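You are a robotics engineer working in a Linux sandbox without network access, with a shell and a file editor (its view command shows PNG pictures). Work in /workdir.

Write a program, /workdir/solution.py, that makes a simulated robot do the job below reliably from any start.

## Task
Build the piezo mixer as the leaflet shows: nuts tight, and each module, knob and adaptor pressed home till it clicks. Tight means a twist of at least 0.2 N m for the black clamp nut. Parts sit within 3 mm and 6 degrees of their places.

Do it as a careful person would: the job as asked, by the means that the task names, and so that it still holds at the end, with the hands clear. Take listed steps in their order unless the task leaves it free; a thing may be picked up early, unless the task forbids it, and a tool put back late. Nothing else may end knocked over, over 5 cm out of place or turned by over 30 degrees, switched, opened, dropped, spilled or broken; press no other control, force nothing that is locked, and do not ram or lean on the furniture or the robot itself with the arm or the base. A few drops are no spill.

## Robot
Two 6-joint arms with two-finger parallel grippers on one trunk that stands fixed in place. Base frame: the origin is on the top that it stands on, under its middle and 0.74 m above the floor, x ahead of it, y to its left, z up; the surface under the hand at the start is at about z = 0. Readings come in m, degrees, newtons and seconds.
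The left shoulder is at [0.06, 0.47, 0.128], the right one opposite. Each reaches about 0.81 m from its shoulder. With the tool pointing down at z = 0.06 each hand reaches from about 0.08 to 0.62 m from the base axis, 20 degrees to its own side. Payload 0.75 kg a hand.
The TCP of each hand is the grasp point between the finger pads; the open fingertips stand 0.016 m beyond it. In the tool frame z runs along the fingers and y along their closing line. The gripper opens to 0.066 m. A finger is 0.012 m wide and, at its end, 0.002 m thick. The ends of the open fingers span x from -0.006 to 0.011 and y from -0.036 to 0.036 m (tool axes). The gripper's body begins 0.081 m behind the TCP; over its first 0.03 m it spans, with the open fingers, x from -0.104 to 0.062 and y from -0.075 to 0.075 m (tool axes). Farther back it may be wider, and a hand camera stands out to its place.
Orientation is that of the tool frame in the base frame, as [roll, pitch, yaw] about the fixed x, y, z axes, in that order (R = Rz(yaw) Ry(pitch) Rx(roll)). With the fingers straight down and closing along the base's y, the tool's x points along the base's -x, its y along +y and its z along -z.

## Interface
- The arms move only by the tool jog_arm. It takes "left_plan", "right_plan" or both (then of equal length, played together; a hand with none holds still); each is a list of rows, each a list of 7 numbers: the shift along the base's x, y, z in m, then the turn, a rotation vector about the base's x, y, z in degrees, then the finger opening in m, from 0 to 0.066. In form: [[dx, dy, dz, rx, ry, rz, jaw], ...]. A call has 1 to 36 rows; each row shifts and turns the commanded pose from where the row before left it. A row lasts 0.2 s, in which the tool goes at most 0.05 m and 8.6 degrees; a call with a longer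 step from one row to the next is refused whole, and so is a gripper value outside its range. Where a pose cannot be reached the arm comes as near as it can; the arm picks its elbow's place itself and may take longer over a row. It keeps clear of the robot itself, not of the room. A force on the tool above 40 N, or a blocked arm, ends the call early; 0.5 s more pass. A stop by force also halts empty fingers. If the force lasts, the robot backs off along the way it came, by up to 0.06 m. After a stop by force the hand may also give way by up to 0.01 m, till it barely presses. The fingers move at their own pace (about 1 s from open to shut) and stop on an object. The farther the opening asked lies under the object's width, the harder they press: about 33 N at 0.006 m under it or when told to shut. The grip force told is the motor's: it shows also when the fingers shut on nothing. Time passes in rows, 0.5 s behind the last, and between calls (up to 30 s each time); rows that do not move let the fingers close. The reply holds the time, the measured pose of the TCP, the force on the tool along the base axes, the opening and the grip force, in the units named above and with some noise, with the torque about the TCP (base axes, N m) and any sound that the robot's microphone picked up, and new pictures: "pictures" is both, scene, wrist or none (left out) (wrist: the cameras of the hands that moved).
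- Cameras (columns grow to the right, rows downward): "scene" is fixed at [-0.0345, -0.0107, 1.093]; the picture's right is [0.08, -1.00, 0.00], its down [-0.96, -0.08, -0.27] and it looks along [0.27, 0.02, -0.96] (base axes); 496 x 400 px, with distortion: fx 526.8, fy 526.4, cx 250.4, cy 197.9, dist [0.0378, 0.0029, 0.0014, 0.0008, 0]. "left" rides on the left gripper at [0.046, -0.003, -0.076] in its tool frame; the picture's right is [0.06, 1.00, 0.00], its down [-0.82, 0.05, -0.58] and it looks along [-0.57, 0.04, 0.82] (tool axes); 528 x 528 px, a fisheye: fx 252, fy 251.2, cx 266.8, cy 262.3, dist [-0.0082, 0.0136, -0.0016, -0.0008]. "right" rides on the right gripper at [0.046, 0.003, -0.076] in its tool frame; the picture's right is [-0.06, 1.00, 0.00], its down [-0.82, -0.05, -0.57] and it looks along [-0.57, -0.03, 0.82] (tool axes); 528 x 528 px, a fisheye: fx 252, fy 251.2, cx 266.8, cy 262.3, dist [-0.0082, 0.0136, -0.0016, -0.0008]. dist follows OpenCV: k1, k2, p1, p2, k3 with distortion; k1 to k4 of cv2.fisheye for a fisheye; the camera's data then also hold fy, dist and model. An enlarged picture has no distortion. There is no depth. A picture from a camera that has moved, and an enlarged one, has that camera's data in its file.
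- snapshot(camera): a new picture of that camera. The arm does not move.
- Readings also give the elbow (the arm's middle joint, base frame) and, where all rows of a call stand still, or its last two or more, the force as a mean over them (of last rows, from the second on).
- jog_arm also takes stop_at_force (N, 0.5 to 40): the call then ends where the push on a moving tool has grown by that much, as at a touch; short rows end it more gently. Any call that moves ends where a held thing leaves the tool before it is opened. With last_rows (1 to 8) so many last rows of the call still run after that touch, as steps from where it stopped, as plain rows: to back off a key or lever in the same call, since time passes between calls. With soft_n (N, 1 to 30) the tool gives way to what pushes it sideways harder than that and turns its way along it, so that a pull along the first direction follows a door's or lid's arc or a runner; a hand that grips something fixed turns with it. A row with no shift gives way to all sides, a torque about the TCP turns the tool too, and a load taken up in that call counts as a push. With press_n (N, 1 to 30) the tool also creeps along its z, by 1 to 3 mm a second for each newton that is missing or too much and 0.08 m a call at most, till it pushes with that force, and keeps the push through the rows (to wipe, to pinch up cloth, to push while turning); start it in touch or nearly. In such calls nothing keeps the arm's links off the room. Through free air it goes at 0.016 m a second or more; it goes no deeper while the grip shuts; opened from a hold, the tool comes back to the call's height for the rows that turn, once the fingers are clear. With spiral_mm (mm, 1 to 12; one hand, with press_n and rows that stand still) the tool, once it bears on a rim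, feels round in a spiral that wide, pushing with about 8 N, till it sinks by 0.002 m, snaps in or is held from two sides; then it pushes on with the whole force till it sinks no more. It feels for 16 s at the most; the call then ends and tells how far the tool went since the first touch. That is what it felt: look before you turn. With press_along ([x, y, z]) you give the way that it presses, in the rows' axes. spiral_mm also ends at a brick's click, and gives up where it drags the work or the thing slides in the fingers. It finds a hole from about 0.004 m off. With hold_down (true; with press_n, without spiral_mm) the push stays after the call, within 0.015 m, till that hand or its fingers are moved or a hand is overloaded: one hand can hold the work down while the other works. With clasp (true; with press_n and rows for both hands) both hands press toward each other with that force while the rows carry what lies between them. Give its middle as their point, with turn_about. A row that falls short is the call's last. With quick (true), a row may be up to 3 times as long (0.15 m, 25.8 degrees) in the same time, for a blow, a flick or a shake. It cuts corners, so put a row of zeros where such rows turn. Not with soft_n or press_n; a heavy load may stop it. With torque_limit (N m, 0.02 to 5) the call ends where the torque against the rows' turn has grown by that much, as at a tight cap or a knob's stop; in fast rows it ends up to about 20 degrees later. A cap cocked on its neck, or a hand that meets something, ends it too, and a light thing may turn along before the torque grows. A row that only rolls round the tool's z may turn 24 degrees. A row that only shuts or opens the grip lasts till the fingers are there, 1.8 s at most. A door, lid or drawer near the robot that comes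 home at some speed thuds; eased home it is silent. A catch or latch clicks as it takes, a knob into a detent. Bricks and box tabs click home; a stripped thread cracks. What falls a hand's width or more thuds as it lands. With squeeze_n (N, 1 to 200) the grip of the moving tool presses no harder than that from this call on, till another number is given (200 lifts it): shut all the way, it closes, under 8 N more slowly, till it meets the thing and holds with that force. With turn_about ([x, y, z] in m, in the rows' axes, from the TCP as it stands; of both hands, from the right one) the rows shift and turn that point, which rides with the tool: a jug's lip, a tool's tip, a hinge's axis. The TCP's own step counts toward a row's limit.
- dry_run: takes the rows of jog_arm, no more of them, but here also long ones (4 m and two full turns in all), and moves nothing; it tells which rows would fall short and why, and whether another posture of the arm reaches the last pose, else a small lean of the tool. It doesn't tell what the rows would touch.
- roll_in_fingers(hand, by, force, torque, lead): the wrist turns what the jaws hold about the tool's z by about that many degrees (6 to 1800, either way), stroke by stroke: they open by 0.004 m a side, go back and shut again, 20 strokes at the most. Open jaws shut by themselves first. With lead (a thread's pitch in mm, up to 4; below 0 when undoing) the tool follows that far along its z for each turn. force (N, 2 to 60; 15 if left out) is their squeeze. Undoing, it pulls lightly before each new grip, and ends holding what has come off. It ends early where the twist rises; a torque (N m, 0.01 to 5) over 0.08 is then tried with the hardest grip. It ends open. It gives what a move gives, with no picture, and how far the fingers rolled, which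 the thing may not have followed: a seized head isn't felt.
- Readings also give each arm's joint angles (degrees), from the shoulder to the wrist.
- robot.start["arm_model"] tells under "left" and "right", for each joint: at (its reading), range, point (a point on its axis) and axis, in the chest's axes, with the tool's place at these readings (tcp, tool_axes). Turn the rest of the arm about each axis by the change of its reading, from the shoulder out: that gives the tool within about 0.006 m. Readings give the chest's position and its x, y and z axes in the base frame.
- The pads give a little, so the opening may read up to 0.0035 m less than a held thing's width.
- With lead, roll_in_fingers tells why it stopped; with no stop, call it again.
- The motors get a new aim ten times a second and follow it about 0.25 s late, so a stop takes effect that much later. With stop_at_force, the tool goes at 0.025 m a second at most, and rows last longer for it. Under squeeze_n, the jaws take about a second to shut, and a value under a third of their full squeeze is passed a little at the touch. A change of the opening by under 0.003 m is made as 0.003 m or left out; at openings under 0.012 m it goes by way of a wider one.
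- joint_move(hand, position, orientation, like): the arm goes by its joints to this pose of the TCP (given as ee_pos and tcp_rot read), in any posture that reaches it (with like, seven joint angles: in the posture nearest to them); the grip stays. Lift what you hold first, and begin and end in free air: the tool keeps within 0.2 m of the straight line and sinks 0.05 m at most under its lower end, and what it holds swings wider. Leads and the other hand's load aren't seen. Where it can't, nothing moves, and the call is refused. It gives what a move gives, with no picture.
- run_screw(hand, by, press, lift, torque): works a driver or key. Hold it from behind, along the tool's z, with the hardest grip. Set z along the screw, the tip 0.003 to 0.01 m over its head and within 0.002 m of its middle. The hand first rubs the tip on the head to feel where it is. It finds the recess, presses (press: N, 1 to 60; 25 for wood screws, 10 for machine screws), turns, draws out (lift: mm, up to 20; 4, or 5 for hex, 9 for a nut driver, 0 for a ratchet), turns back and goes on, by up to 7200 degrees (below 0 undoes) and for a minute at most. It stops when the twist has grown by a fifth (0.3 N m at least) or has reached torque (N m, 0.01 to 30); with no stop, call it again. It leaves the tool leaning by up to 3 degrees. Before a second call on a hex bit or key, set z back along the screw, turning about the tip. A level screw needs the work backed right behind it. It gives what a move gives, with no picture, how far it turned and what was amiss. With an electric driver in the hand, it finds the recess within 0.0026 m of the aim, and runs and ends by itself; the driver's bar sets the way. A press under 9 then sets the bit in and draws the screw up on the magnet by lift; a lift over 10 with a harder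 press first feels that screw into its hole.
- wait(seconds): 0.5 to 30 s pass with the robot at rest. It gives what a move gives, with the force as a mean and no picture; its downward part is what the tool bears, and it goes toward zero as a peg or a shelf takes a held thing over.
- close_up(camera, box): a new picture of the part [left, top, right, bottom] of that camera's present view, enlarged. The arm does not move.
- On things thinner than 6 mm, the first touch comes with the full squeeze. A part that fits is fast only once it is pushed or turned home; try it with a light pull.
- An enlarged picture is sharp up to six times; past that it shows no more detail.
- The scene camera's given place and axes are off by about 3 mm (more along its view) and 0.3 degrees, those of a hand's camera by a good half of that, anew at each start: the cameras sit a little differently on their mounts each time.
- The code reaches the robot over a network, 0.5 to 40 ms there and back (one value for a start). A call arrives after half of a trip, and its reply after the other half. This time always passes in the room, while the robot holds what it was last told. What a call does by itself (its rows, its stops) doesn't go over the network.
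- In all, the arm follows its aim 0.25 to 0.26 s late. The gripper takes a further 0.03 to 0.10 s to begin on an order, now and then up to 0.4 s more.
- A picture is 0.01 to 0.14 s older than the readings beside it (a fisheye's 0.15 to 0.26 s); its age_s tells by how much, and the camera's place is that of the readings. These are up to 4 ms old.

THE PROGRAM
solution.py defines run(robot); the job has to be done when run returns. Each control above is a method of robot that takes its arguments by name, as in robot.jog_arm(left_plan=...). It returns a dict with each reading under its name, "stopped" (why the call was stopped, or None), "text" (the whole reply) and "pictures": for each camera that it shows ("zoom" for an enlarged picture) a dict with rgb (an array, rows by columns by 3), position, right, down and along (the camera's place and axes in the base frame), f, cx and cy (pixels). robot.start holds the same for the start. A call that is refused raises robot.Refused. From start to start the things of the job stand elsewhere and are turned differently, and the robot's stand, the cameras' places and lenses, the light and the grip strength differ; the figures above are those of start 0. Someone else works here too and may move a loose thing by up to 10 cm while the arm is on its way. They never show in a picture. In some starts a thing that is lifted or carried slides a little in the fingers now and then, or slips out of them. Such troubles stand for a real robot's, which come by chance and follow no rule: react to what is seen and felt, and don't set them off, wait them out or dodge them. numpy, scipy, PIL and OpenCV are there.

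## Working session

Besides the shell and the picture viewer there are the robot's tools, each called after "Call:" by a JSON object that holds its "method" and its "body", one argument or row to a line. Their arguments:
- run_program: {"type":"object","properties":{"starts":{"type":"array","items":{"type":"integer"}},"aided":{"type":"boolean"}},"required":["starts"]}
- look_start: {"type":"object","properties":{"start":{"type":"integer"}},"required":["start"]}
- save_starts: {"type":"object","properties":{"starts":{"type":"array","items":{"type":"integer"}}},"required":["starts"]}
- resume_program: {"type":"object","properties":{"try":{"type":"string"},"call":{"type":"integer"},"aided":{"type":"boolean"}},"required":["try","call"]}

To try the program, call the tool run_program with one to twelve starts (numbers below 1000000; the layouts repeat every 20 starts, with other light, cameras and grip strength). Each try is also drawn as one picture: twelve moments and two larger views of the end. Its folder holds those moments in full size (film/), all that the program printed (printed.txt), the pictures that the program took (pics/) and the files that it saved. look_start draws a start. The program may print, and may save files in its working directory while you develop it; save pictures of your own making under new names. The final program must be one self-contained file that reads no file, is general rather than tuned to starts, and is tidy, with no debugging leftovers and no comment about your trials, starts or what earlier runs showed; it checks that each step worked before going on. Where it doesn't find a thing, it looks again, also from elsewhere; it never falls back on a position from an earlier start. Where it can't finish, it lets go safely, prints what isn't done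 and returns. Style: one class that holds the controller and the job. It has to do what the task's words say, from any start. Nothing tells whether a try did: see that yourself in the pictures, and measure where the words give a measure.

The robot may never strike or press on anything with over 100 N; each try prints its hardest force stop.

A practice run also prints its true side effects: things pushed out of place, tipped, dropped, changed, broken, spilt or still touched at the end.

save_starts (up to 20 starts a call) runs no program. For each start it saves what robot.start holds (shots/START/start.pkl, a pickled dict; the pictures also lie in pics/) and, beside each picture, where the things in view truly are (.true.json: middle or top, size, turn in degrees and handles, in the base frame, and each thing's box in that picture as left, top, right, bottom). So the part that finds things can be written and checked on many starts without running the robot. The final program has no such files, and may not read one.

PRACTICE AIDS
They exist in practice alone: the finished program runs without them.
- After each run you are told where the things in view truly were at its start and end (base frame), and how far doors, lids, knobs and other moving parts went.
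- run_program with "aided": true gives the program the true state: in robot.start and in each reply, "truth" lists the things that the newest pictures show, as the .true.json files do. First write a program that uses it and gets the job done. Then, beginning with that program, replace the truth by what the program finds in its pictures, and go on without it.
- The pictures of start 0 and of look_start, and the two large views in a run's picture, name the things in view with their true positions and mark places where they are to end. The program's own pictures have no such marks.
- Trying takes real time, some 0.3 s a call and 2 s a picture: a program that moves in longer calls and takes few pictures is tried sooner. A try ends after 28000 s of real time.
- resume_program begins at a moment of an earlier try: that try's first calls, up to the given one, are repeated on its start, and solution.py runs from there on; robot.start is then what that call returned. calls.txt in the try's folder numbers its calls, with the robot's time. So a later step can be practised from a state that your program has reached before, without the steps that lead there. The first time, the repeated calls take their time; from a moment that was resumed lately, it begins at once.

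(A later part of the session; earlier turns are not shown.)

```bash
cd /workdir; cat src/arm.py src/ctl.py
```

```text
from geo import *
#--
# ---------------------------------------------------------------- arms

FRICTION = np.array([0.12, 0.75, 0.36, 0.16, 0.2, 0.14])  # how far each joint trails its command
STIFFNESS = np.array([3.15, 4.9, 6.9, 1.09, 3.4, 0.6])    # N m for each degree that a joint trails
FINEST = np.array([0.02, 0.04, 0.03, 0.04, 0.04, 0.08])   # joint steps too small to be worth asking for
STRIDE = np.array([2, 2, 1.5, 1, 1, 1]) / 6.5              # rows of a call for each degree of a joint
OPEN, SPARES = 66.0, (14, 10, 7)                          # the jaws' widest, and their play around a part
APPROACH, LIFT = 45.0, 50.0                               # a part is neared along the fingers and lifted straight up


def read_pose(reply, side):
    turn = Rotation.from_euler("xyz", reply[side + "_tcp_rot"], degrees=True).as_matrix()
    return pose(1000 * np.array(reply[side + "_ee_pos"]), turn)


def arm_of(start, side):
    """The build and the state of one arm."""
    model = start["arm_model"][side]
    points = 1000 * np.array(model["point"])
    upper, ranges = points[3] - points[1], np.delete(np.array(model["range"]), 2, axis=0)
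    lens = view_of(start["pictures"][side])
    read = read_pose(start, side)
    out = np.cross(model["axis"][1], Z)
    return SimpleNamespace(
        side=side, sign=1 if side == "left" else -1,
        shoulder=points[1] + 1000 * np.array(start["chest position"]),
        lengths=np.linalg.norm([upper, points[5] - points[3], 1000 * np.array(model["tcp"]) - points[5]], axis=1),
        crook=np.degrees(np.arctan2(upper @ out, upper[2])) - model["at"][1],
        low=np.maximum(ranges[:, 0] + 6, [-180, -180, 20, -120, 18, -180]), high=ranges[:, 1] - 6,
        lens=lens, mount=inverse(read) @ lens.pose,
        error=np.zeros(12), fixes=[], read=read, pose=read, aim=read, sag=(np.zeros(3), np.eye(3)),
        jaw=OPEN, gap=OPEN, force=np.zeros(3), held=None, hold=None, parked=False)


def links(arm, q):
    """The frames at the shoulder, the elbow, the wrist and the TCP for joint angles q."""
    shoulder = pose(arm.shoulder, q[0] * Z)
    elbow = shoulder @ pose(turn=(q[1] + arm.crook) * Y) @ pose(arm.lengths[0] * Z, (q[2] - arm.crook) * Y)
    wrist = elbow @ pose(arm.lengths[1] * Z, q[3] * Z)
    return shoulder, elbow, wrist, wrist @ pose(turn=q[4] * Y) @ pose(arm.lengths[2] * Z, q[5] * Z)


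def joints(arm, tool):
    """Joint angles for a pose of the TCP, or an array of poses; beyond its reach the arm is taken as stretched."""
    upper, fore, hand = arm.lengths
    x, y, z = np.moveaxis(tool[..., :3, 3] - hand * tool[..., :3, 2] - arm.shoulder, -1, 0)
    swing = np.arctan2(y, x)
    bend = np.arccos(np.clip((x * x + y * y + z * z - upper ** 2 - fore ** 2) / (2 * upper * fore), -1, 1))
    lean = np.arctan2(np.hypot(x, y), z) - np.arctan2(fore * np.sin(bend), upper + fore * np.cos(bend))
    tx, ty, up = np.moveaxis(tool[..., :3, :3], (-2, -1), (0, 1))
    out, side = np.cos(swing) * tx + np.sin(swing) * ty, np.cos(swing) * ty - np.sin(swing) * tx
    down = np.cos(lean + bend) * out - np.sin(lean + bend) * up
    ahead = np.sin(lean + bend) * out + np.cos(lean + bend) * up
    wrist = np.arctan2(side[2], down[2]), np.arccos(np.clip(ahead[2], -1, 1)), np.arctan2(ahead[1], -ahead[0])
    return np.degrees(np.stack([swing, lean, bend, *wrist], axis=-1)) + arm.crook * np.array([0, -1, 1, 0, 0, 0])


def leverage(arm, q, point):
    """The joints' torques (N m) for each newton along x, y and z at a point that rides with the tool."""
    local = carry(inverse(links(arm, q)[3]), point)
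    return np.array([carry(links(arm, q + nudge)[3], local) - point for nudge in 0.01 * np.eye(6)]) / np.radians(10)


def true_pose(arm, read, error):
    return links(arm, joints(arm, read) + error[:6])[3]


def true_camera(arm, read, camera, error):
    """Where a hand's camera truly is, given the joints' offsets and the error of its mount."""
    return true_pose(arm, read, error) @ pose(error[6:9], error[9:]) @ inverse(read) @ camera


def slack(arm, tool):
    """How far, in degrees, the joints stay inside their working range at a pose; negative if out of it."""
    q = joints(arm, tool)
    return np.minimum(q - arm.low, arm.high - q).min(axis=-1)


def tilt_of(tool):
    """How far the fingers are from pointing straight down."""
    return np.degrees(np.arccos(np.clip(-tool[..., 2, 2], -1, 1)))


def strain(arm, tools):
    """How awkward it is to work at each of some poses, coming and going included; infinite if out of reach."""
    least = np.min([slack(arm, t) for t in (tools, tools @ pose(-APPROACH * Z), pose(LIFT * Z) @ tools)], axis=0)
    cost = (np.maximum(15 - least, 0) / 5) ** 2 + (tilt_of(tools) / 40) ** 2 + (joints(arm, tools)[..., 5] / 150) ** 2
    return np.where((least > 1) & (tilt_of(tools) < 56) & (np.abs(tools[..., 2, 1]) < 0.7), cost, np.inf)


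def cramp_of(room):
    """How awkward it is to work with so little room."""
    return np.where(room > 0, (np.maximum(7 - room, 0) / 2.5) ** 2, np.inf)


def hand_pose(at, yaw=0.0, lean=0.0):
    """Fingers down at a point. At yaw 0 they close along y; lean turns them about their closing line."""
    return pose(at, yaw * Z) @ pose(turn=(180 + lean) * Y)


def between(start, end, count):
    turn = turn_of(inverse(start) @ end)
    return [pose(start[:3, 3] + t * (end[:3, 3] - start[:3, 3]), (start @ pose(turn=t * turn))[:3, :3])
            for t in np.arange(1, count + 1) / count]
from parts import *
#--
class Setback(Exception):
    """A step did not work out; the job goes on from what is then seen."""


class Control:
    def __init__(self, robot):
        self.robot = robot
        self.arms = {side: arm_of(robot.start, side) for side in ("left", "right")}
        self.console = self.mat = self.leaflet = self.rack = None
        self.built = CONSOLE   # the console with all that has been fitted to it
        self.parts = []        # the loose parts that have been found
        self.unfilled = {kind.name: dict(kind.seats) for kind in STEPS}
        self.clicked = False
        self.last_seen = np.zeros(3)
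        self.examined = []

    # ------------------------------------------------------------ what stands where

    def things(self, but=None):
        """Shape and pose of all that is known to stand on the table."""
        fixtures = [(self.built, self.console), (RACK, self.rack), (MAT, self.mat), (WALL, self.mat),
                    (LEAFLET, self.leaflet), (POLE, pose()),
                    *((ARM_BASE, pose(arm.shoulder * (1, 1, 0))) for arm in self.arms.values())]
        loose = [(part.kind.shape, part.pose) for part in self.parts if part is not but]
        return [(solid, frame) for solid, frame in fixtures + loose if frame is not None]

    def room(self, arm, tool, things, jaw=None):
        """How much room the hand, its load and the forearm have at a pose."""
        hand = hand_balls(round(jaw or (arm.gap if arm.held else arm.jaw)))
        _, elbow, wrist, _ = links(arm, joints(arm, tool))
        balls = [np.column_stack([carry(tool, hand[:, :3]), hand[:, 3]]),
                 np.column_stack([np.linspace(wrist[:3, 3], elbow[:3, 3], 8), np.full(8, 50)])]
        if arm.held and not jaw:
            points = carry(tool @ inverse(arm.hold), arm.held.kind.rough.edges[:, :3])
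            balls.append(np.column_stack([points, np.zeros(len(points))]))
        balls = np.vstack(balls)
        return clearance(balls, things, min(30, (balls[:, 2] - balls[:, 3]).min()))

    # ------------------------------------------------------------ moving

    def call(self, control, **arguments):
        reply = getattr(self.robot, control)(**arguments)
        for side, arm in self.arms.items():
            if side + "_ee_pos" in reply:
                arm.read = read_pose(reply, side)
                arm.pose = true_pose(arm, arm.read, arm.error)
                arm.gap = 1000 * reply[side + "_finger_gap"]
                arm.force = np.array(reply[side + "_force"])
        self.clicked |= "snap" in reply["text"] or "click" in reply["text"]
        return reply

    def command_for(self, arm, q):
        """The command under which the soft arm rests at given true joint angles."""
        read = links(arm, q - arm.error[:6])[3]
        return pose(read[:3, 3] + arm.sag[0], read[:3, :3] @ arm.sag[1])

    def send(self, arm, aims, **options):
        """Run the commanded pose through a list of poses, one row each."""
        for first in range(0, len(aims), 36):
            rows = []
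            for aim in aims[first:first + 36]:
                turn = turn_of(aim @ inverse(arm.aim))
                rows.append([*((aim[:3, 3] - arm.aim[:3, 3]) / 1000).tolist(), *turn.tolist(), arm.jaw / 1000])
                arm.aim = aim
            reply = self.call("jog_arm", **{arm.side + "_plan": rows}, **options)
            trouble = reply["stopped"] or "out of reach" in reply["text"] and "out of reach"
            if trouble or "press_n" in options:
                arm.aim = self.command_for(arm, joints(arm, arm.pose))
            if arm.held and (arm.gap < arm.held.width - 5 or "left the tool" in str(trouble)):
                part, arm.held = arm.held, None
                self.lose(part, arm.pose[:3, 3])
                raise Setback(f"the {part.kind.name} slipped out of the {arm.side} hand")
            if trouble and "spiral_mm" not in options:
                raise Setback(f"the {arm.side} hand stopped: {trouble}")
        return reply

    def follow(self, arm, path, hold=1, learn=True, **options):
        """Lead the joints along a path, making up for their friction."""
        path = np.vstack([joints(arm, arm.pose), path])
        steps = np.diff(path, axis=0)
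        leads = FRICTION * np.clip(steps * len(steps) / FINEST, -1, 1) ** 3
        wanted = [path[0] + leads[0], *(path[1:] + leads), *[path[-1] + leads[-1]] * hold, path[-1]]
        reply = self.send(arm, [self.command_for(arm, q) for q in wanted], **options)
        if learn:
            arm.sag = arm.aim[:3, 3] - arm.read[:3, 3], arm.read[:3, :3].T @ arm.aim[:3, :3]
        return reply

    def glide(self, arm, goal, pace=12.0, **options):
        """Move straight to a pose."""
        way = offset(arm.pose, goal)
        count = int(max(np.linalg.norm(way[:3]) / pace, np.linalg.norm(way[3:]) / 5)) + 1
        return self.follow(arm, [joints(arm, p) for p in between(arm.pose, goal, count)], **options)

    def settle(self, arm, goal, within=(0.7, 0.7, 1.5), tries=5):
        for _ in range(tries):
            miss = offset(goal, arm.pose)
            if np.all(np.abs(miss[:3]) < within) and np.abs(miss[3:]).max() < 0.7:
                return True
            self.glide(arm, goal)
        return False

    def route(self, arm, goal):
        """A joint path to a pose that keeps clear of everything, rising and drawing in as far as it has to."""
        if slack(arm, goal) < -2:
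            raise Setback(f"the {arm.side} hand cannot reach that far")
        things = self.things(arm.held)
        ends = [arm.pose, goal]
        tight = [min(self.room(arm, end, things) - 3, 20) for end in ends]
        for rise, draw in ((0, 0), (40, 0), (40, 25), (90, 0), (90, 50), (60, 120), (140, 100), (100, 220), (200, 200)):
            bends = [shifted(end, rise * Z - unit((end[:3, 3] - arm.shoulder) * (1, 1, 0))
                             * np.clip(np.hypot(*(end[:2, 3] - arm.shoulder[:2])) - 260, 0, draw)) for end in ends]
            if rise and min(slack(arm, bend) for bend in bends) < -3:
                continue
            stops = [joints(arm, stop) for stop in (ends[0], *bends, ends[1])]
            path = np.vstack([np.linspace(a, b, 1 + int(np.ceil(np.abs(b - a) @ STRIDE)))[1:]
                              for a, b in zip(stops, stops[1:])])
            tools = [links(arm, q)[3] for q in path]
            if all(self.room(arm, tool, things) >= min(20, *(
                    least + 0.15 * np.linalg.norm(tool[:3, 3] - end[:3, 3]) for least, end in zip(tight, ends)))
                   for tool in tools):
                return path
        raise Setback(f"the {arm.side} hand has no free way")

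    def travel(self, arm, goal):
        """Take a hand through free air to a pose, after parking the other one."""
        for other in self.arms.values():
            if other is not arm and not other.parked:
                self.park(other)
        arm.parked = False
        self.follow(arm, self.route(arm, goal))

    def park(self, arm):
        self.follow(arm, self.route(arm, hand_pose(arm.shoulder + (220, -60 * arm.sign, 110), -15 * arm.sign)))
        arm.parked = True

    def set_jaw(self, arm, opening, **options):
        arm.jaw = float(np.clip(opening, 0, OPEN))
        return self.send(arm, [arm.aim], **options)

    # ------------------------------------------------------------ pictures

    def picture(self, arm, points=None, margin=1.15):
        """A picture from a hand's camera: all of it, or enlarged around some points."""
        if points is None:
            view = view_of(self.call("snapshot", camera=arm.side)["pictures"][arm.side])
        else:
            size = arm.lens.size
            pixels = project(arm.lens, carry(inverse(arm.pose @ arm.mount), points))
            low, high = np.clip([pixels.min(axis=0), pixels.max(axis=0)], 0, size)
            half = size / 2 * np.clip((margin * (high - low) / size).max(), 1 / 6, 0.6)
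            middle = np.clip((low + high) / 2, half, size - half)
            box = np.round(np.r_[middle - half, middle + half]).astype(int).tolist()
            view = view_of(self.call("close_up", camera=arm.side, box=box)["pictures"]["zoom"])
        view.given = view.pose
        view.pose = true_camera(arm, arm.read, view.given, arm.error)
        view.others = [(finger_shape(arm.gap), arm.pose)]
        return view

    def view_from_above(self, arm, target, away, yaw=0.0, lean=0.0, ahead=0.0):
        """Bring a hand's camera over a point, tipping the hand as far as reach and room require.

        ahead is the angle by which the point lies off the fingers' direction, toward the picture's middle.
        """
        across = np.cross(unit((target - arm.shoulder) * (1, 1, 0)), Z)
        for tip, nearer in sorted(itertools.product((0, 6, 12, 18, 24, 32, -10, -20), (1, 0.85)),
                                  key=lambda way: abs(way[0]) - 100 * way[1]):
            tool = pose(turn=tip * across) @ hand_pose((0, 0, 0), yaw, lean)
            sight = (tool @ pose(turn=-ahead * Y))[:3, 2]
            tool = shifted(tool, target - away * nearer * sight - (tool @ arm.mount)[:3, 3])
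            if slack(arm, tool) > 4 and self.room(arm, tool, self.things(arm.held)) > 20:
                self.travel(arm, tool)
                return True
        return False

    def search(self, view, solid, guesses, reach, spread, others=(), keep=6):
        """Slide a shape over a picture from each guess, by up to reach mm, and fit it at the best places."""
        back = inverse(view.pose)
        others = [*view.others, *others]
        pixels = reach * view.focal[0] / np.linalg.norm((back @ guesses[0])[:3, 3])
        shrink = max(1, round(pixels / 16))
        found = [(score, view.pose @ frame, guess) for guess in guesses for score, frame in slide_edges(
            view, solid, back @ guess, [(s, back @ f) for s, f in others], pixels, shrink)]
        found.sort(key=lambda item: -item[0])
        reaches = np.geomspace(2 + 3 * shrink, 2, 7)
        fits = [fit_edges([(view, others)], solid, level(view, frame, guess), spread, reaches, guess)
                for _, frame, guess in found[:keep]]
        return max(fits, key=lambda fit: fit.score, default=NO_FIT)

    def solve_arms(self):
        """The joint offsets and the console's pose that explain best where the cameras saw the console."""
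        arms = list(self.arms.values())
        sigma = np.r_[np.tile([1, 1, 1, 3, 2, 3, 1.7, 1.7, 1.7, 0.2, 0.2, 0.2], 2), 50, 50, 0.3, 0.05, 0.05, 10]
        guess = pose((*self.console[:2, 3], CONSOLE_TOP), heading(self.console[:3, 0]) * Z)

        def residuals(x):
            console = guess @ pose(x[24:27], x[27:])
            misses = [offset(true_camera(arm, read, read, x[12 * i:12 * i + 12]), console @ tool)
                      / np.repeat([0.4, 0.13], 3) for i, arm in enumerate(arms) for read, tool in arm.fixes]
            return np.concatenate([x / sigma, *(miss / (1 + miss @ miss / 40) ** 0.25 for miss in misses)])

        x = least_squares(residuals, np.r_[arms[0].error, arms[1].error, np.zeros(6)], x_scale=sigma, max_nfev=10).x
        self.console = guess @ pose(x[24:27], x[27:])
        for i, arm in enumerate(arms):
            arm.error = x[12 * i:12 * i + 12]
            arm.pose = true_pose(arm, arm.read, arm.error)

    def find_console(self, arm):
        """Look for the console all over the middle of the table."""
        for x, y in ((320, 50), (260, 120), (380, 120)):
            self.view_from_above(arm, np.array([x, y * arm.sign, CONSOLE_TOP]), 290, -15 * arm.sign)
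            guesses = [pose((x + dx, dy, CONSOLE_TOP), yaw * Z)
                       for dx in (0, -70, 70) for dy in (0, -80, 80) for yaw in range(-30, 31, 5)]
            fit = self.search(self.picture(arm), ROUGH_CONSOLE, guesses, 45, [60, 60, 15, 5, 5, 6], keep=10)
            if fit.share > 0.7:
                return fit.pose
        raise Setback("the console is not to be seen")

    def calibrate(self, arm):
        """Learn where a hand truly is by looking at the console from several sides."""
        self.console = self.find_console(arm)
        for yaw, lean, y, away in ((0, 10, 40, 240), (-110, -10, 40, 190), (-20, 28, 70, 180), (80, 10, 50, 180),
                                   (130, 22, 70, 180), (-30, -18, 0, 180), (-70, 15, 80, 170), (30, 0, 90, 170)):
            target = carry(self.console, (-10, y * arm.sign, 0))
            if len(arm.fixes) >= 6 or not self.view_from_above(arm, target, away, yaw * arm.sign, lean):
                continue
            view = self.picture(arm, target + [(x, y, 0) for x in (-65, 70) for y in (-80, 80)], 1.0)
            fit = self.search(view, self.built, [self.console @ pose(turn=turn * Z) for turn in (0, -2, 2)], 16,
                              [20] * 3 + [8] * 3)
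            self.log('cal', view, fit)
            if fit.share > 0.7:
                arm.fixes.append((arm.read, inverse(fit.pose) @ view.pose @ inverse(view.given) @ arm.read))
                self.solve_arms()
                self.mat = self.console @ pose((-10, 0, MAT_TOP - CONSOLE_TOP))
                self.leaflet = self.mat @ pose((172, 0, -MAT_TOP), 25 * Y)
        if len(arm.fixes) < 4:
            raise Setback(f"the {arm.side} camera did not see the console well enough")

    def log(self, *a): pass
```

```bash
cd /workdir; cat src/job.py t_run.py
```

```text
from see import *
#--
class Job(Seeing):

    # ------------------------------------------------------------ planning

    def seat_for(self, part):
        """The name of the empty seat that a part belongs in, if there is one."""
        seats = self.unfilled[part.kind.name]
        if part.kind.painted:
            return colour_of(part.tint) if colour_of(part.tint) in seats else None
        return min(seats, key=lambda name: np.linalg.norm((self.console @ seats[name] - part.pose)[:2, 3]), default=None)

    def needed(self, kind):
        return [part for part in self.parts if part.kind is kind and self.seat_for(part)]

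    def entered(self, part):
        """Whether a part already sits in or on its seat."""
        miss = offset(self.console @ part.kind.seats[self.seat_for(part)], part.pose)
        return (np.hypot(*miss[:2]) < 3.5 and -4 < miss[2] < part.kind.entry - 2
                and angle_between(part.pose[:3, 2], Z) < 12)

    def spots(self):
        """Level places at which a part may be set down."""
        on_mat = [(x, y * side, 0) for side in (1, -1) for x, y in (
            (-112, 125), (-112, 170), (-112, 225), (-50, 180), (-50, 250), (15, 190), (15, 260), (80, 200), (80, 270))]
        on_table = [(-215, y, -MAT_TOP) for y in (0, 50, -50, 110, -110, 180, -180)]
        return carry(self.mat, on_mat + on_table)

    def opening(self, arm, tool, width, things):
        """The room that the fingers have on their way to and from a grip, and the opening that leaves them most."""
        best = -np.inf, OPEN
        nears = tool, shifted(tool, 25 * Z), *(tool @ pose(-back * Z) for back in (12, 28, APPROACH))
        for spare in SPARES:
            if best[0] < spare / 2:
                best = max(best, (min(spare / 2, *(self.room(arm, near, things, width + spare) for near in nears)), width + spare))
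        return best

    def plan(self, part):
        """The first move on the cheapest way of a part to its seat, by way of other resting places if need be.

        Costs are kept for each rest, spin of the part, arm and grip. They begin as a matter of reach;
        room is checked only for those that the cheapest way would use, until one way has passed.
        """
        kind, arms, things = part.kind, list(self.arms.values()), self.things(part)
        if kind.round:
            part.pose = part.pose @ pose(turn=(heading(part.pose[2, :2]) - 90) * Z)
        holder = next((arm for arm in arms if arm.held is part), None)
        holds, widths = kind.holds, kind.widths
        if holder:
            holder.hold = inverse(part.pose) @ holder.pose
            holds, widths = np.array([holder.hold, *holds]), [part.width, *widths]
        seat = self.seat_for(part)
        rests = np.array([part.pose, self.console @ kind.seats[seat] if seat else part.pose,
                          *(shifted(rest, spot) for spot in self.spots() for rest in kind.rests)])
        tools = rests[:, None, None] @ kind.spins[:, None] @ holds
        cost = np.stack([strain(arm, tools) for arm in arms], axis=2)
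        cost[1] += ((tilt_of(tools[1]) / (1 if kind is NUT else 8)) ** 2)[:, None]
        cost[2:] += np.where(rests[2:, 2, 2] > 0.9, 0, 5)[:, None, None, None]
        cramp = np.zeros(cost.shape)
        for grip, width in enumerate(widths):
            balls, rows = hand_balls(round(width + SPARES[0])), (kind.rests[:, None] @ kind.spins @ holds[grip])[..., 2, :]
            over_ground = (rows[..., :3] @ balls[:, :3].T + rows[..., 3:] - balls[:, 3]).min(axis=2)
            cramp[2:, :, :, grip] = np.tile(cramp_of(over_ground), (len(self.spots()), 1))[..., None]
        cost += cramp
        checked = np.zeros(cost.shape, bool)
        if holder:
            cost[0] = np.inf
            cost[0, 0, int(holder is arms[1]), 0], checked[0] = 0, True
            cost[1, :, :, 0] += 0 if seat and part.misses < 2 else np.inf
        for _ in range(600):
            way = cheapest_way(cost.min(axis=1).reshape(len(rests), -1), 12)
            if not way:
                return None
            total, ends = way
            ends = [(rest, cost[rest, :, hold // len(holds), hold % len(holds)].argmin(), *divmod(hold, len(holds)))
                    for rest, hold in ends]
            end = next((end for end in ends if not checked[end]), None)
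            if end is None:
                (_, spin, side, grip), (rest, last_spin, _, _) = ends[:2]
                return SimpleNamespace(cost=total, arm=arms[side], hold=kind.spins[spin] @ holds[grip], width=widths[grip],
                                       goal=rests[rest] @ kind.spins[last_spin], seat=seat if rest == 1 else None)
            rest, spin, side, grip = end
            checked[end] = True
            outline = carry(rests[rest], kind.rough.edges[:, :3])
            if rest > 1 and clearance(np.column_stack([outline, np.zeros(len(outline))]),
                                      [thing for thing in things if thing[0] is not MAT]) < 14:
                cost[rest] = np.inf
                continue
            room, _ = self.opening(arms[side], tools[rest, spin, grip], widths[grip], things)
            cost[end] += max(cramp_of(room) - cramp[end] - 0.2, 0)
        return None

    # ------------------------------------------------------------ handling

    def choose(self, kind):
        """The part of a kind that is easiest to fit next, and its first move."""
        if not self.needed(kind):
            self.hunt(kind)
        moves = [(move, part) for part in self.needed(kind) for move in [self.plan(part)] if move]
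        if not moves:
            for part in self.needed(kind):
                self.lose(part, part.pose[:3, 3])
            raise Setback(f"no hand can get at a {kind.name}")
        return min(moves, key=lambda item: item[0].cost)

    def take(self, kind):
        """Grip a part; it is lifted unless it already sits at its seat."""
        move, part = self.choose(kind)
        arm = move.arm
        self.log('move', None, move, part)
        self.set_jaw(arm, self.opening(arm, part.pose @ move.hold, move.width, self.things(part))[1])
        self.travel(arm, part.pose @ move.hold @ pose(-APPROACH * Z))
        views = self.details(arm, kind, part.pose)
        fit = self.refine(views, kind.shape, part.pose, [4, 4, 2, 4, 4, 5], 5, part)
        fit = self.refine(views, kind.shape, fit.pose, [1, 1, 0.7, 0.7, 0.7, 1], 1, part)
        self.log('near', views[-1], fit, part)
        if fit.share < 0.55:
            self.lose(part, part.pose[:3, 3])
            raise Setback(f"the {kind.name} is not where it had been")
        part.pose = fit.pose
        self.note_colour(part, views[-1], part.pose)
        tool = part.pose @ move.hold
        self.glide(arm, tool @ pose(-18 * Z))
        self.settle(arm, tool @ pose(-18 * Z), (1, 1, 1.5), 3)
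        self.glide(arm, tool, 4, learn=False)
        self.log('at', None, offset(tool, arm.pose), arm)
        self.set_jaw(arm, 0)
        self.log('shut', None, offset(tool, arm.pose), arm)
        if not -4 < arm.gap - move.width < 2:
            raise Setback(f"the fingers did not close on the {kind.name}")
        grasped = inverse(arm.pose) @ part.pose
        off_centre = carry(grasped, carry(move.hold, (2.5, 0, 11)))[1]
        arm.held, arm.hold, part.width = part, inverse(shifted(grasped, -off_centre * Y)), move.width
        part.misses = 0
        if not self.entered(part):
            self.glide(arm, shifted(arm.pose, LIFT * Z), 5)
            self.check_hold(arm)
        return arm

    def release(self, arm):
        """Open the fingers and draw them back."""
        part, arm.held = arm.held, None
        part.pose = arm.pose @ inverse(arm.hold)
        self.set_jaw(arm, self.opening(arm, arm.pose, part.width, self.things(part))[1])
        self.glide(arm, arm.pose @ pose(-APPROACH * Z), 6)

    def press(self, arm, force, rows=8, **options):
        reply = self.send(arm, [arm.aim] * rows, press_n=force, press_along=[0, 0, -1], **options)
        self.log('press', None, reply, arm, force)
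        return reply

    def deliver(self, arm):
        """Take the held part to its seat, or to a place from where it can be gripped better."""
        part, kind = arm.held, arm.held.kind
        part.pose = arm.pose @ inverse(arm.hold)
        if self.seat_for(part) and self.entered(part):
            return self.send_home(arm, self.seat_for(part))
        move = self.plan(part)
        if not move:
            raise Setback(f"there is no place for the {kind.name}")
        self.log('move', None, move, part)
        self.travel(arm, shifted(move.goal, LIFT * Z) @ arm.hold)
        if self.check_hold(arm):
            return None
        if not move.seat:
            self.glide(arm, shifted(move.goal, 10 * Z) @ arm.hold)
            self.settle(arm, shifted(move.goal, 10 * Z) @ arm.hold, (2, 2, 1.5), 2)
            self.glide(arm, shifted(move.goal, -1.5 * Z) @ arm.hold, 3, learn=False)
            self.log('down', None, offset(move.goal, arm.pose @ inverse(arm.hold)), arm)
            return self.release(arm)
        self.check_console(arm, kind.seats[move.seat])
        self.enter(arm, move)
        return self.send_home(arm, move.seat)

    def enter(self, arm, move):
        """Lower the held part into the mouth of its seat."""
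        part, kind = arm.held, arm.held.kind
        seat = kind.seats[move.seat]
        spin = min(kind.spins, key=lambda spin: np.abs(offset(self.console @ seat @ spin, move.goal)[3:]).sum())
        over = lambda height: self.console @ seat @ pose(height * Z) @ spin @ arm.hold
        height = lambda: offset(self.console @ seat, arm.pose @ inverse(arm.hold))[2]
        self.glide(arm, over(kind.entry + 6))
        self.settle(arm, over(kind.entry + 6))
        self.check_hold(arm)
        self.check_console(arm, seat)
        self.settle(arm, over(kind.entry + 5), (0.4, 0.4, 2), 6)
        self.log('over', None, offset(over(kind.entry + 5), arm.pose), arm)
        self.glide(arm, over(kind.entry - 5), 2, learn=False)
        self.log('in', None, offset(over(kind.entry - 5), arm.pose), arm)
        if height() > kind.entry - 2.5:
            self.press(arm, 9, spiral_mm=3)
        if height() > kind.entry - 2.5:
            part.misses += 1
            self.glide(arm, over(LIFT), 5)
            raise Setback(f"the {kind.name} did not go in")
        if height() > 11:
            self.glide(arm, over(9), 3, learn=False)
            self.log('deep', None, offset(over(9), arm.pose), arm)

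    def send_home(self, arm, name):
        """Press or screw the held part home, let go of it and see whether it sits right."""
        part, kind = arm.held, arm.held.kind
        seat = kind.seats[name]
        self.clicked = False
        self.press(arm, kind.push, soft_n=2)
        self.log('home', None, offset(self.console @ seat, arm.pose @ inverse(arm.hold)), arm)
        self.press(arm, 2, soft_n=2)
        self.release(arm)
        self.check_console(arm, seat)
        views = self.details(arm, kind, part.pose)
        fit = self.refine(views, kind.shape, part.pose, [2, 2, 3, 2, 2, 2], 2, part)
        self.log('seated', views[-1], fit, part, offset(self.console @ seat, fit.pose))
        self.built = joined(self.built, kind.rough, seat[:3, 3])
        self.lose(part, part.pose[:3, 3])
        del self.unfilled[kind.name][name]

    def recover(self):
        """Get a hand that has met trouble back into free air."""
        for arm in self.arms.values():
            if not arm.parked and not arm.held:
                self.set_jaw(arm, max(arm.jaw, arm.gap + SPARES[1]))
                if self.room(arm, arm.pose, self.things()) < 25:
                    self.glide(arm, arm.pose @ pose(-APPROACH * Z), 6)

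    def step(self, kind):
        """Fit all parts of one kind."""
        for _ in range(8 * len(kind.seats) + 6):
            if not self.unfilled[kind.name]:
                return
            try:
                self.deliver(next((arm for arm in self.arms.values() if arm.held), None) or self.take(kind))
            except Setback as setback:
                print(f"Trying again: {setback}.")
                self.recover()
        raise Setback(f"the {kind.name} would not go on")

    def run(self):
        try:
            self.survey()
            for kind in STEPS:
                self.step(kind)
        except Setback as setback:
            print(f"Giving up: {setback}.")
        for arm in self.arms.values():
            self.park(arm)
import sys; sys.path.insert(0,'/workdir')
from harness import *
import job, parts, glob, os, time, traceback
from job import *
NAMES={n:v for n,v in vars(parts).items() if isinstance(v,SimpleNamespace)}
for n,k in list(NAMES.items()):
    if hasattr(k,'rough'): NAMES[n+'.shape']=k.shape; NAMES[n+'.rough']=k.rough
IDS={id(v):n for n,v in NAMES.items()}
class Pk(pickle.Pickler):
    def persistent_id(s,o): return IDS.get(id(o)) if isinstance(o,SimpleNamespace) else None
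class Un(pickle.Unpickler):
    def persistent_load(s,n): return NAMES[n]
def nm(p): return f"{colour_of(p.tint) if p.kind.painted else ''} {p.kind.name}".strip()
def ps(F): return f"{np.round(F[:3,3],1)} tilt {angle_between(F[:3,2],Z):.0f} yaw {heading(F[:3,0]):.0f}"
class Stop(Exception): pass
class D(Job):
    stop_after=None; keep=[]
    def ck(s):
        r=s.robot; s.robot=None
        for a in s.arms.values(): a.lens.soft=None; a.lens.rgb=None; a.lens.ridges={}
        with open(f"ck_{r.lastn}_{r.last['t']:.1f}.pkl",'wb') as f: Pk(f).dump((r.lastn,s.__dict__))
        s.robot=r; print(f'== checkpoint {r.lastn} t={r.last["t"]:.0f} cpu={time.process_time():.0f}')
    def step(s,kind):
        if s.unfilled[kind.name]: super().step(kind)
        if kind.name==s.stop_after: raise Stop()
    def take(s,kind):
        if s.robot.last: s.ck()
        return super().take(kind)
    def deliver(s,arm):
        if s.robot.last: s.ck()
        return super().deliver(arm)
    def survey(s):
        if s.console is None: s._survey()
        if s.stop_after=='survey': s.ck(); raise Stop()
    def _survey(s):
        if s.console is None:
            Job.survey(s)
            print('console',ps(s.console))
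            for p in s.parts: print('  ',nm(p),ps(p.pose),round(p.score),p.tint)
    def follow(s,arm,path,**k):
        r0=joints(arm,arm.read); s.rec=None; q0=joints(arm,arm.pose)
        try: return super().follow(arm,path,**k)
        finally:
            with open('track.pkl','ab') as f: pickle.dump(dict(n=s.robot.n,side=arm.side,q0=q0,path=np.array(path),cmd=[joints(arm,a) for a in s.rec[-3:]],r0=r0,r1=joints(arm,arm.read),q1=joints(arm,arm.pose),F=arm.force,k=k,held=bool(arm.held),err=arm.error),f)
    def send(s,arm,aims,**k): s.rec=aims; return super().send(arm,aims,**k)
    def log(s,tag,view,x,*r):
        n=s.robot.n; p=r[0] if r and hasattr(r[0],'kind') else None; t=f'[{n}] {tag}'
        if view is not None:
            solid=p.kind.shape if p else {'cal':s.built,'leaflet':LEAFLET}.get(tag)
            if tag=='console': solid=r[0]
            if tag=='middle': solid=BAR.shape if x.pose[0,3]>s.console[0,3] else RACK
            if tag=='look': solid=[k for k,f in r[0] if f is x][0].shape
            count[0]=n
            if tag in('leaflet','found'): s.k=getattr(s,'k',0)+1; tag0=tag; tag=f'{tag}{s.k:02d}'
            show(view,[(solid,x.pose,view.others)] if x.share else [],f'{tag} {n} {x.share:.2f}')
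            if tag in KEEP:
                v=SimpleNamespace(**{**vars(view),'soft':None,'ridges':{}})
                with open(f'view_{n:04d}_{tag}.pkl','wb') as f: Pk(f).dump(dict(view=v,fit=x,part=p,console=s.console,built=s.built,parts=s.parts,mat=s.mat,extra=r[1:]))
            if tag=='cal': return
            if tag=='look': print(t,np.round(r[1]),' '.join(f'{k.name[:4]} {f.share:.2f}/{f.score:.0f}' for k,f in r[0]),ps(x.pose) if x.share else ''); return
            if tag=='console': print(t,f'{x.share:.2f}',offset(s.console,x.pose@pose(-(r[0].boxes[0].mean(axis=1)*(-1,-1,0)+(0,0,-r[0].boxes[0][2,1]))))); return
            print(t,nm(p) if p else '',f'{x.share:.2f}/{x.score:.0f}',ps(x.pose) if x.share else '','d',offset(p.pose,x.pose) if p and x.share and 'found' not in tag else '',*[f'{e.share:.2f}/{e.score:.0f}' if hasattr(e,'share') else e for e in r[1:]])
        elif tag=='move': print(t,nm(p),x.arm.side,f'w{x.width} tilt {tilt_of(p.pose@x.hold):.0f}->{tilt_of(x.goal@x.hold):.0f} cost {x.cost:.0f}',x.seat or ps(x.goal))
        elif tag=='press': print(t,r[1],'F',r[0].force,'in console',np.round(carry(inverse(s.console),(r[0].pose@inverse(r[0].hold))[:3,3]),1),brief(x)[:300])
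        else: print(t,x,*[f'F {e.force} gap {e.gap:.1f}' if hasattr(e,'gap') else e for e in r])
KEEP=('inspect','near','held','seated','look')
def run(robot,cls=D):
    t=robot.start['t']
    if t>0.5:
        st=os.getcwd().split('_')[-1]; f=min(sorted(glob.glob(f'/workdir/runs/*_{st}/ck_[0-9]*_*.pkl'))[::-1],key=lambda f:round(abs(float(f.split('_')[-1][:-4])-t)/2)); print(t); n,d=Un(open(f,'rb')).load(); print('loaded',f)
        c=cls.__new__(cls); c.__dict__.update(d); c.robot=Tap(robot,n)
    else: c=cls(Tap(robot))
    out=sys.stdout; sys.stdout=open('log.txt','w',buffering=1)
    try: c.run()
    except Stop: pass
    except Exception: traceback.print_exc(file=sys.stdout)
    sys.stdout=out
    L=open('log.txt').read().split('\n'); print('\n'.join([l[:150] for l in L if l.startswith(('Trying','Giving','Traceback','Not done'))][:12]))
    print('end calls',c.robot.n,'cpu',round(time.process_time()),'left',{k:list(v) for k,v in c.unfilled.items() if v})
```

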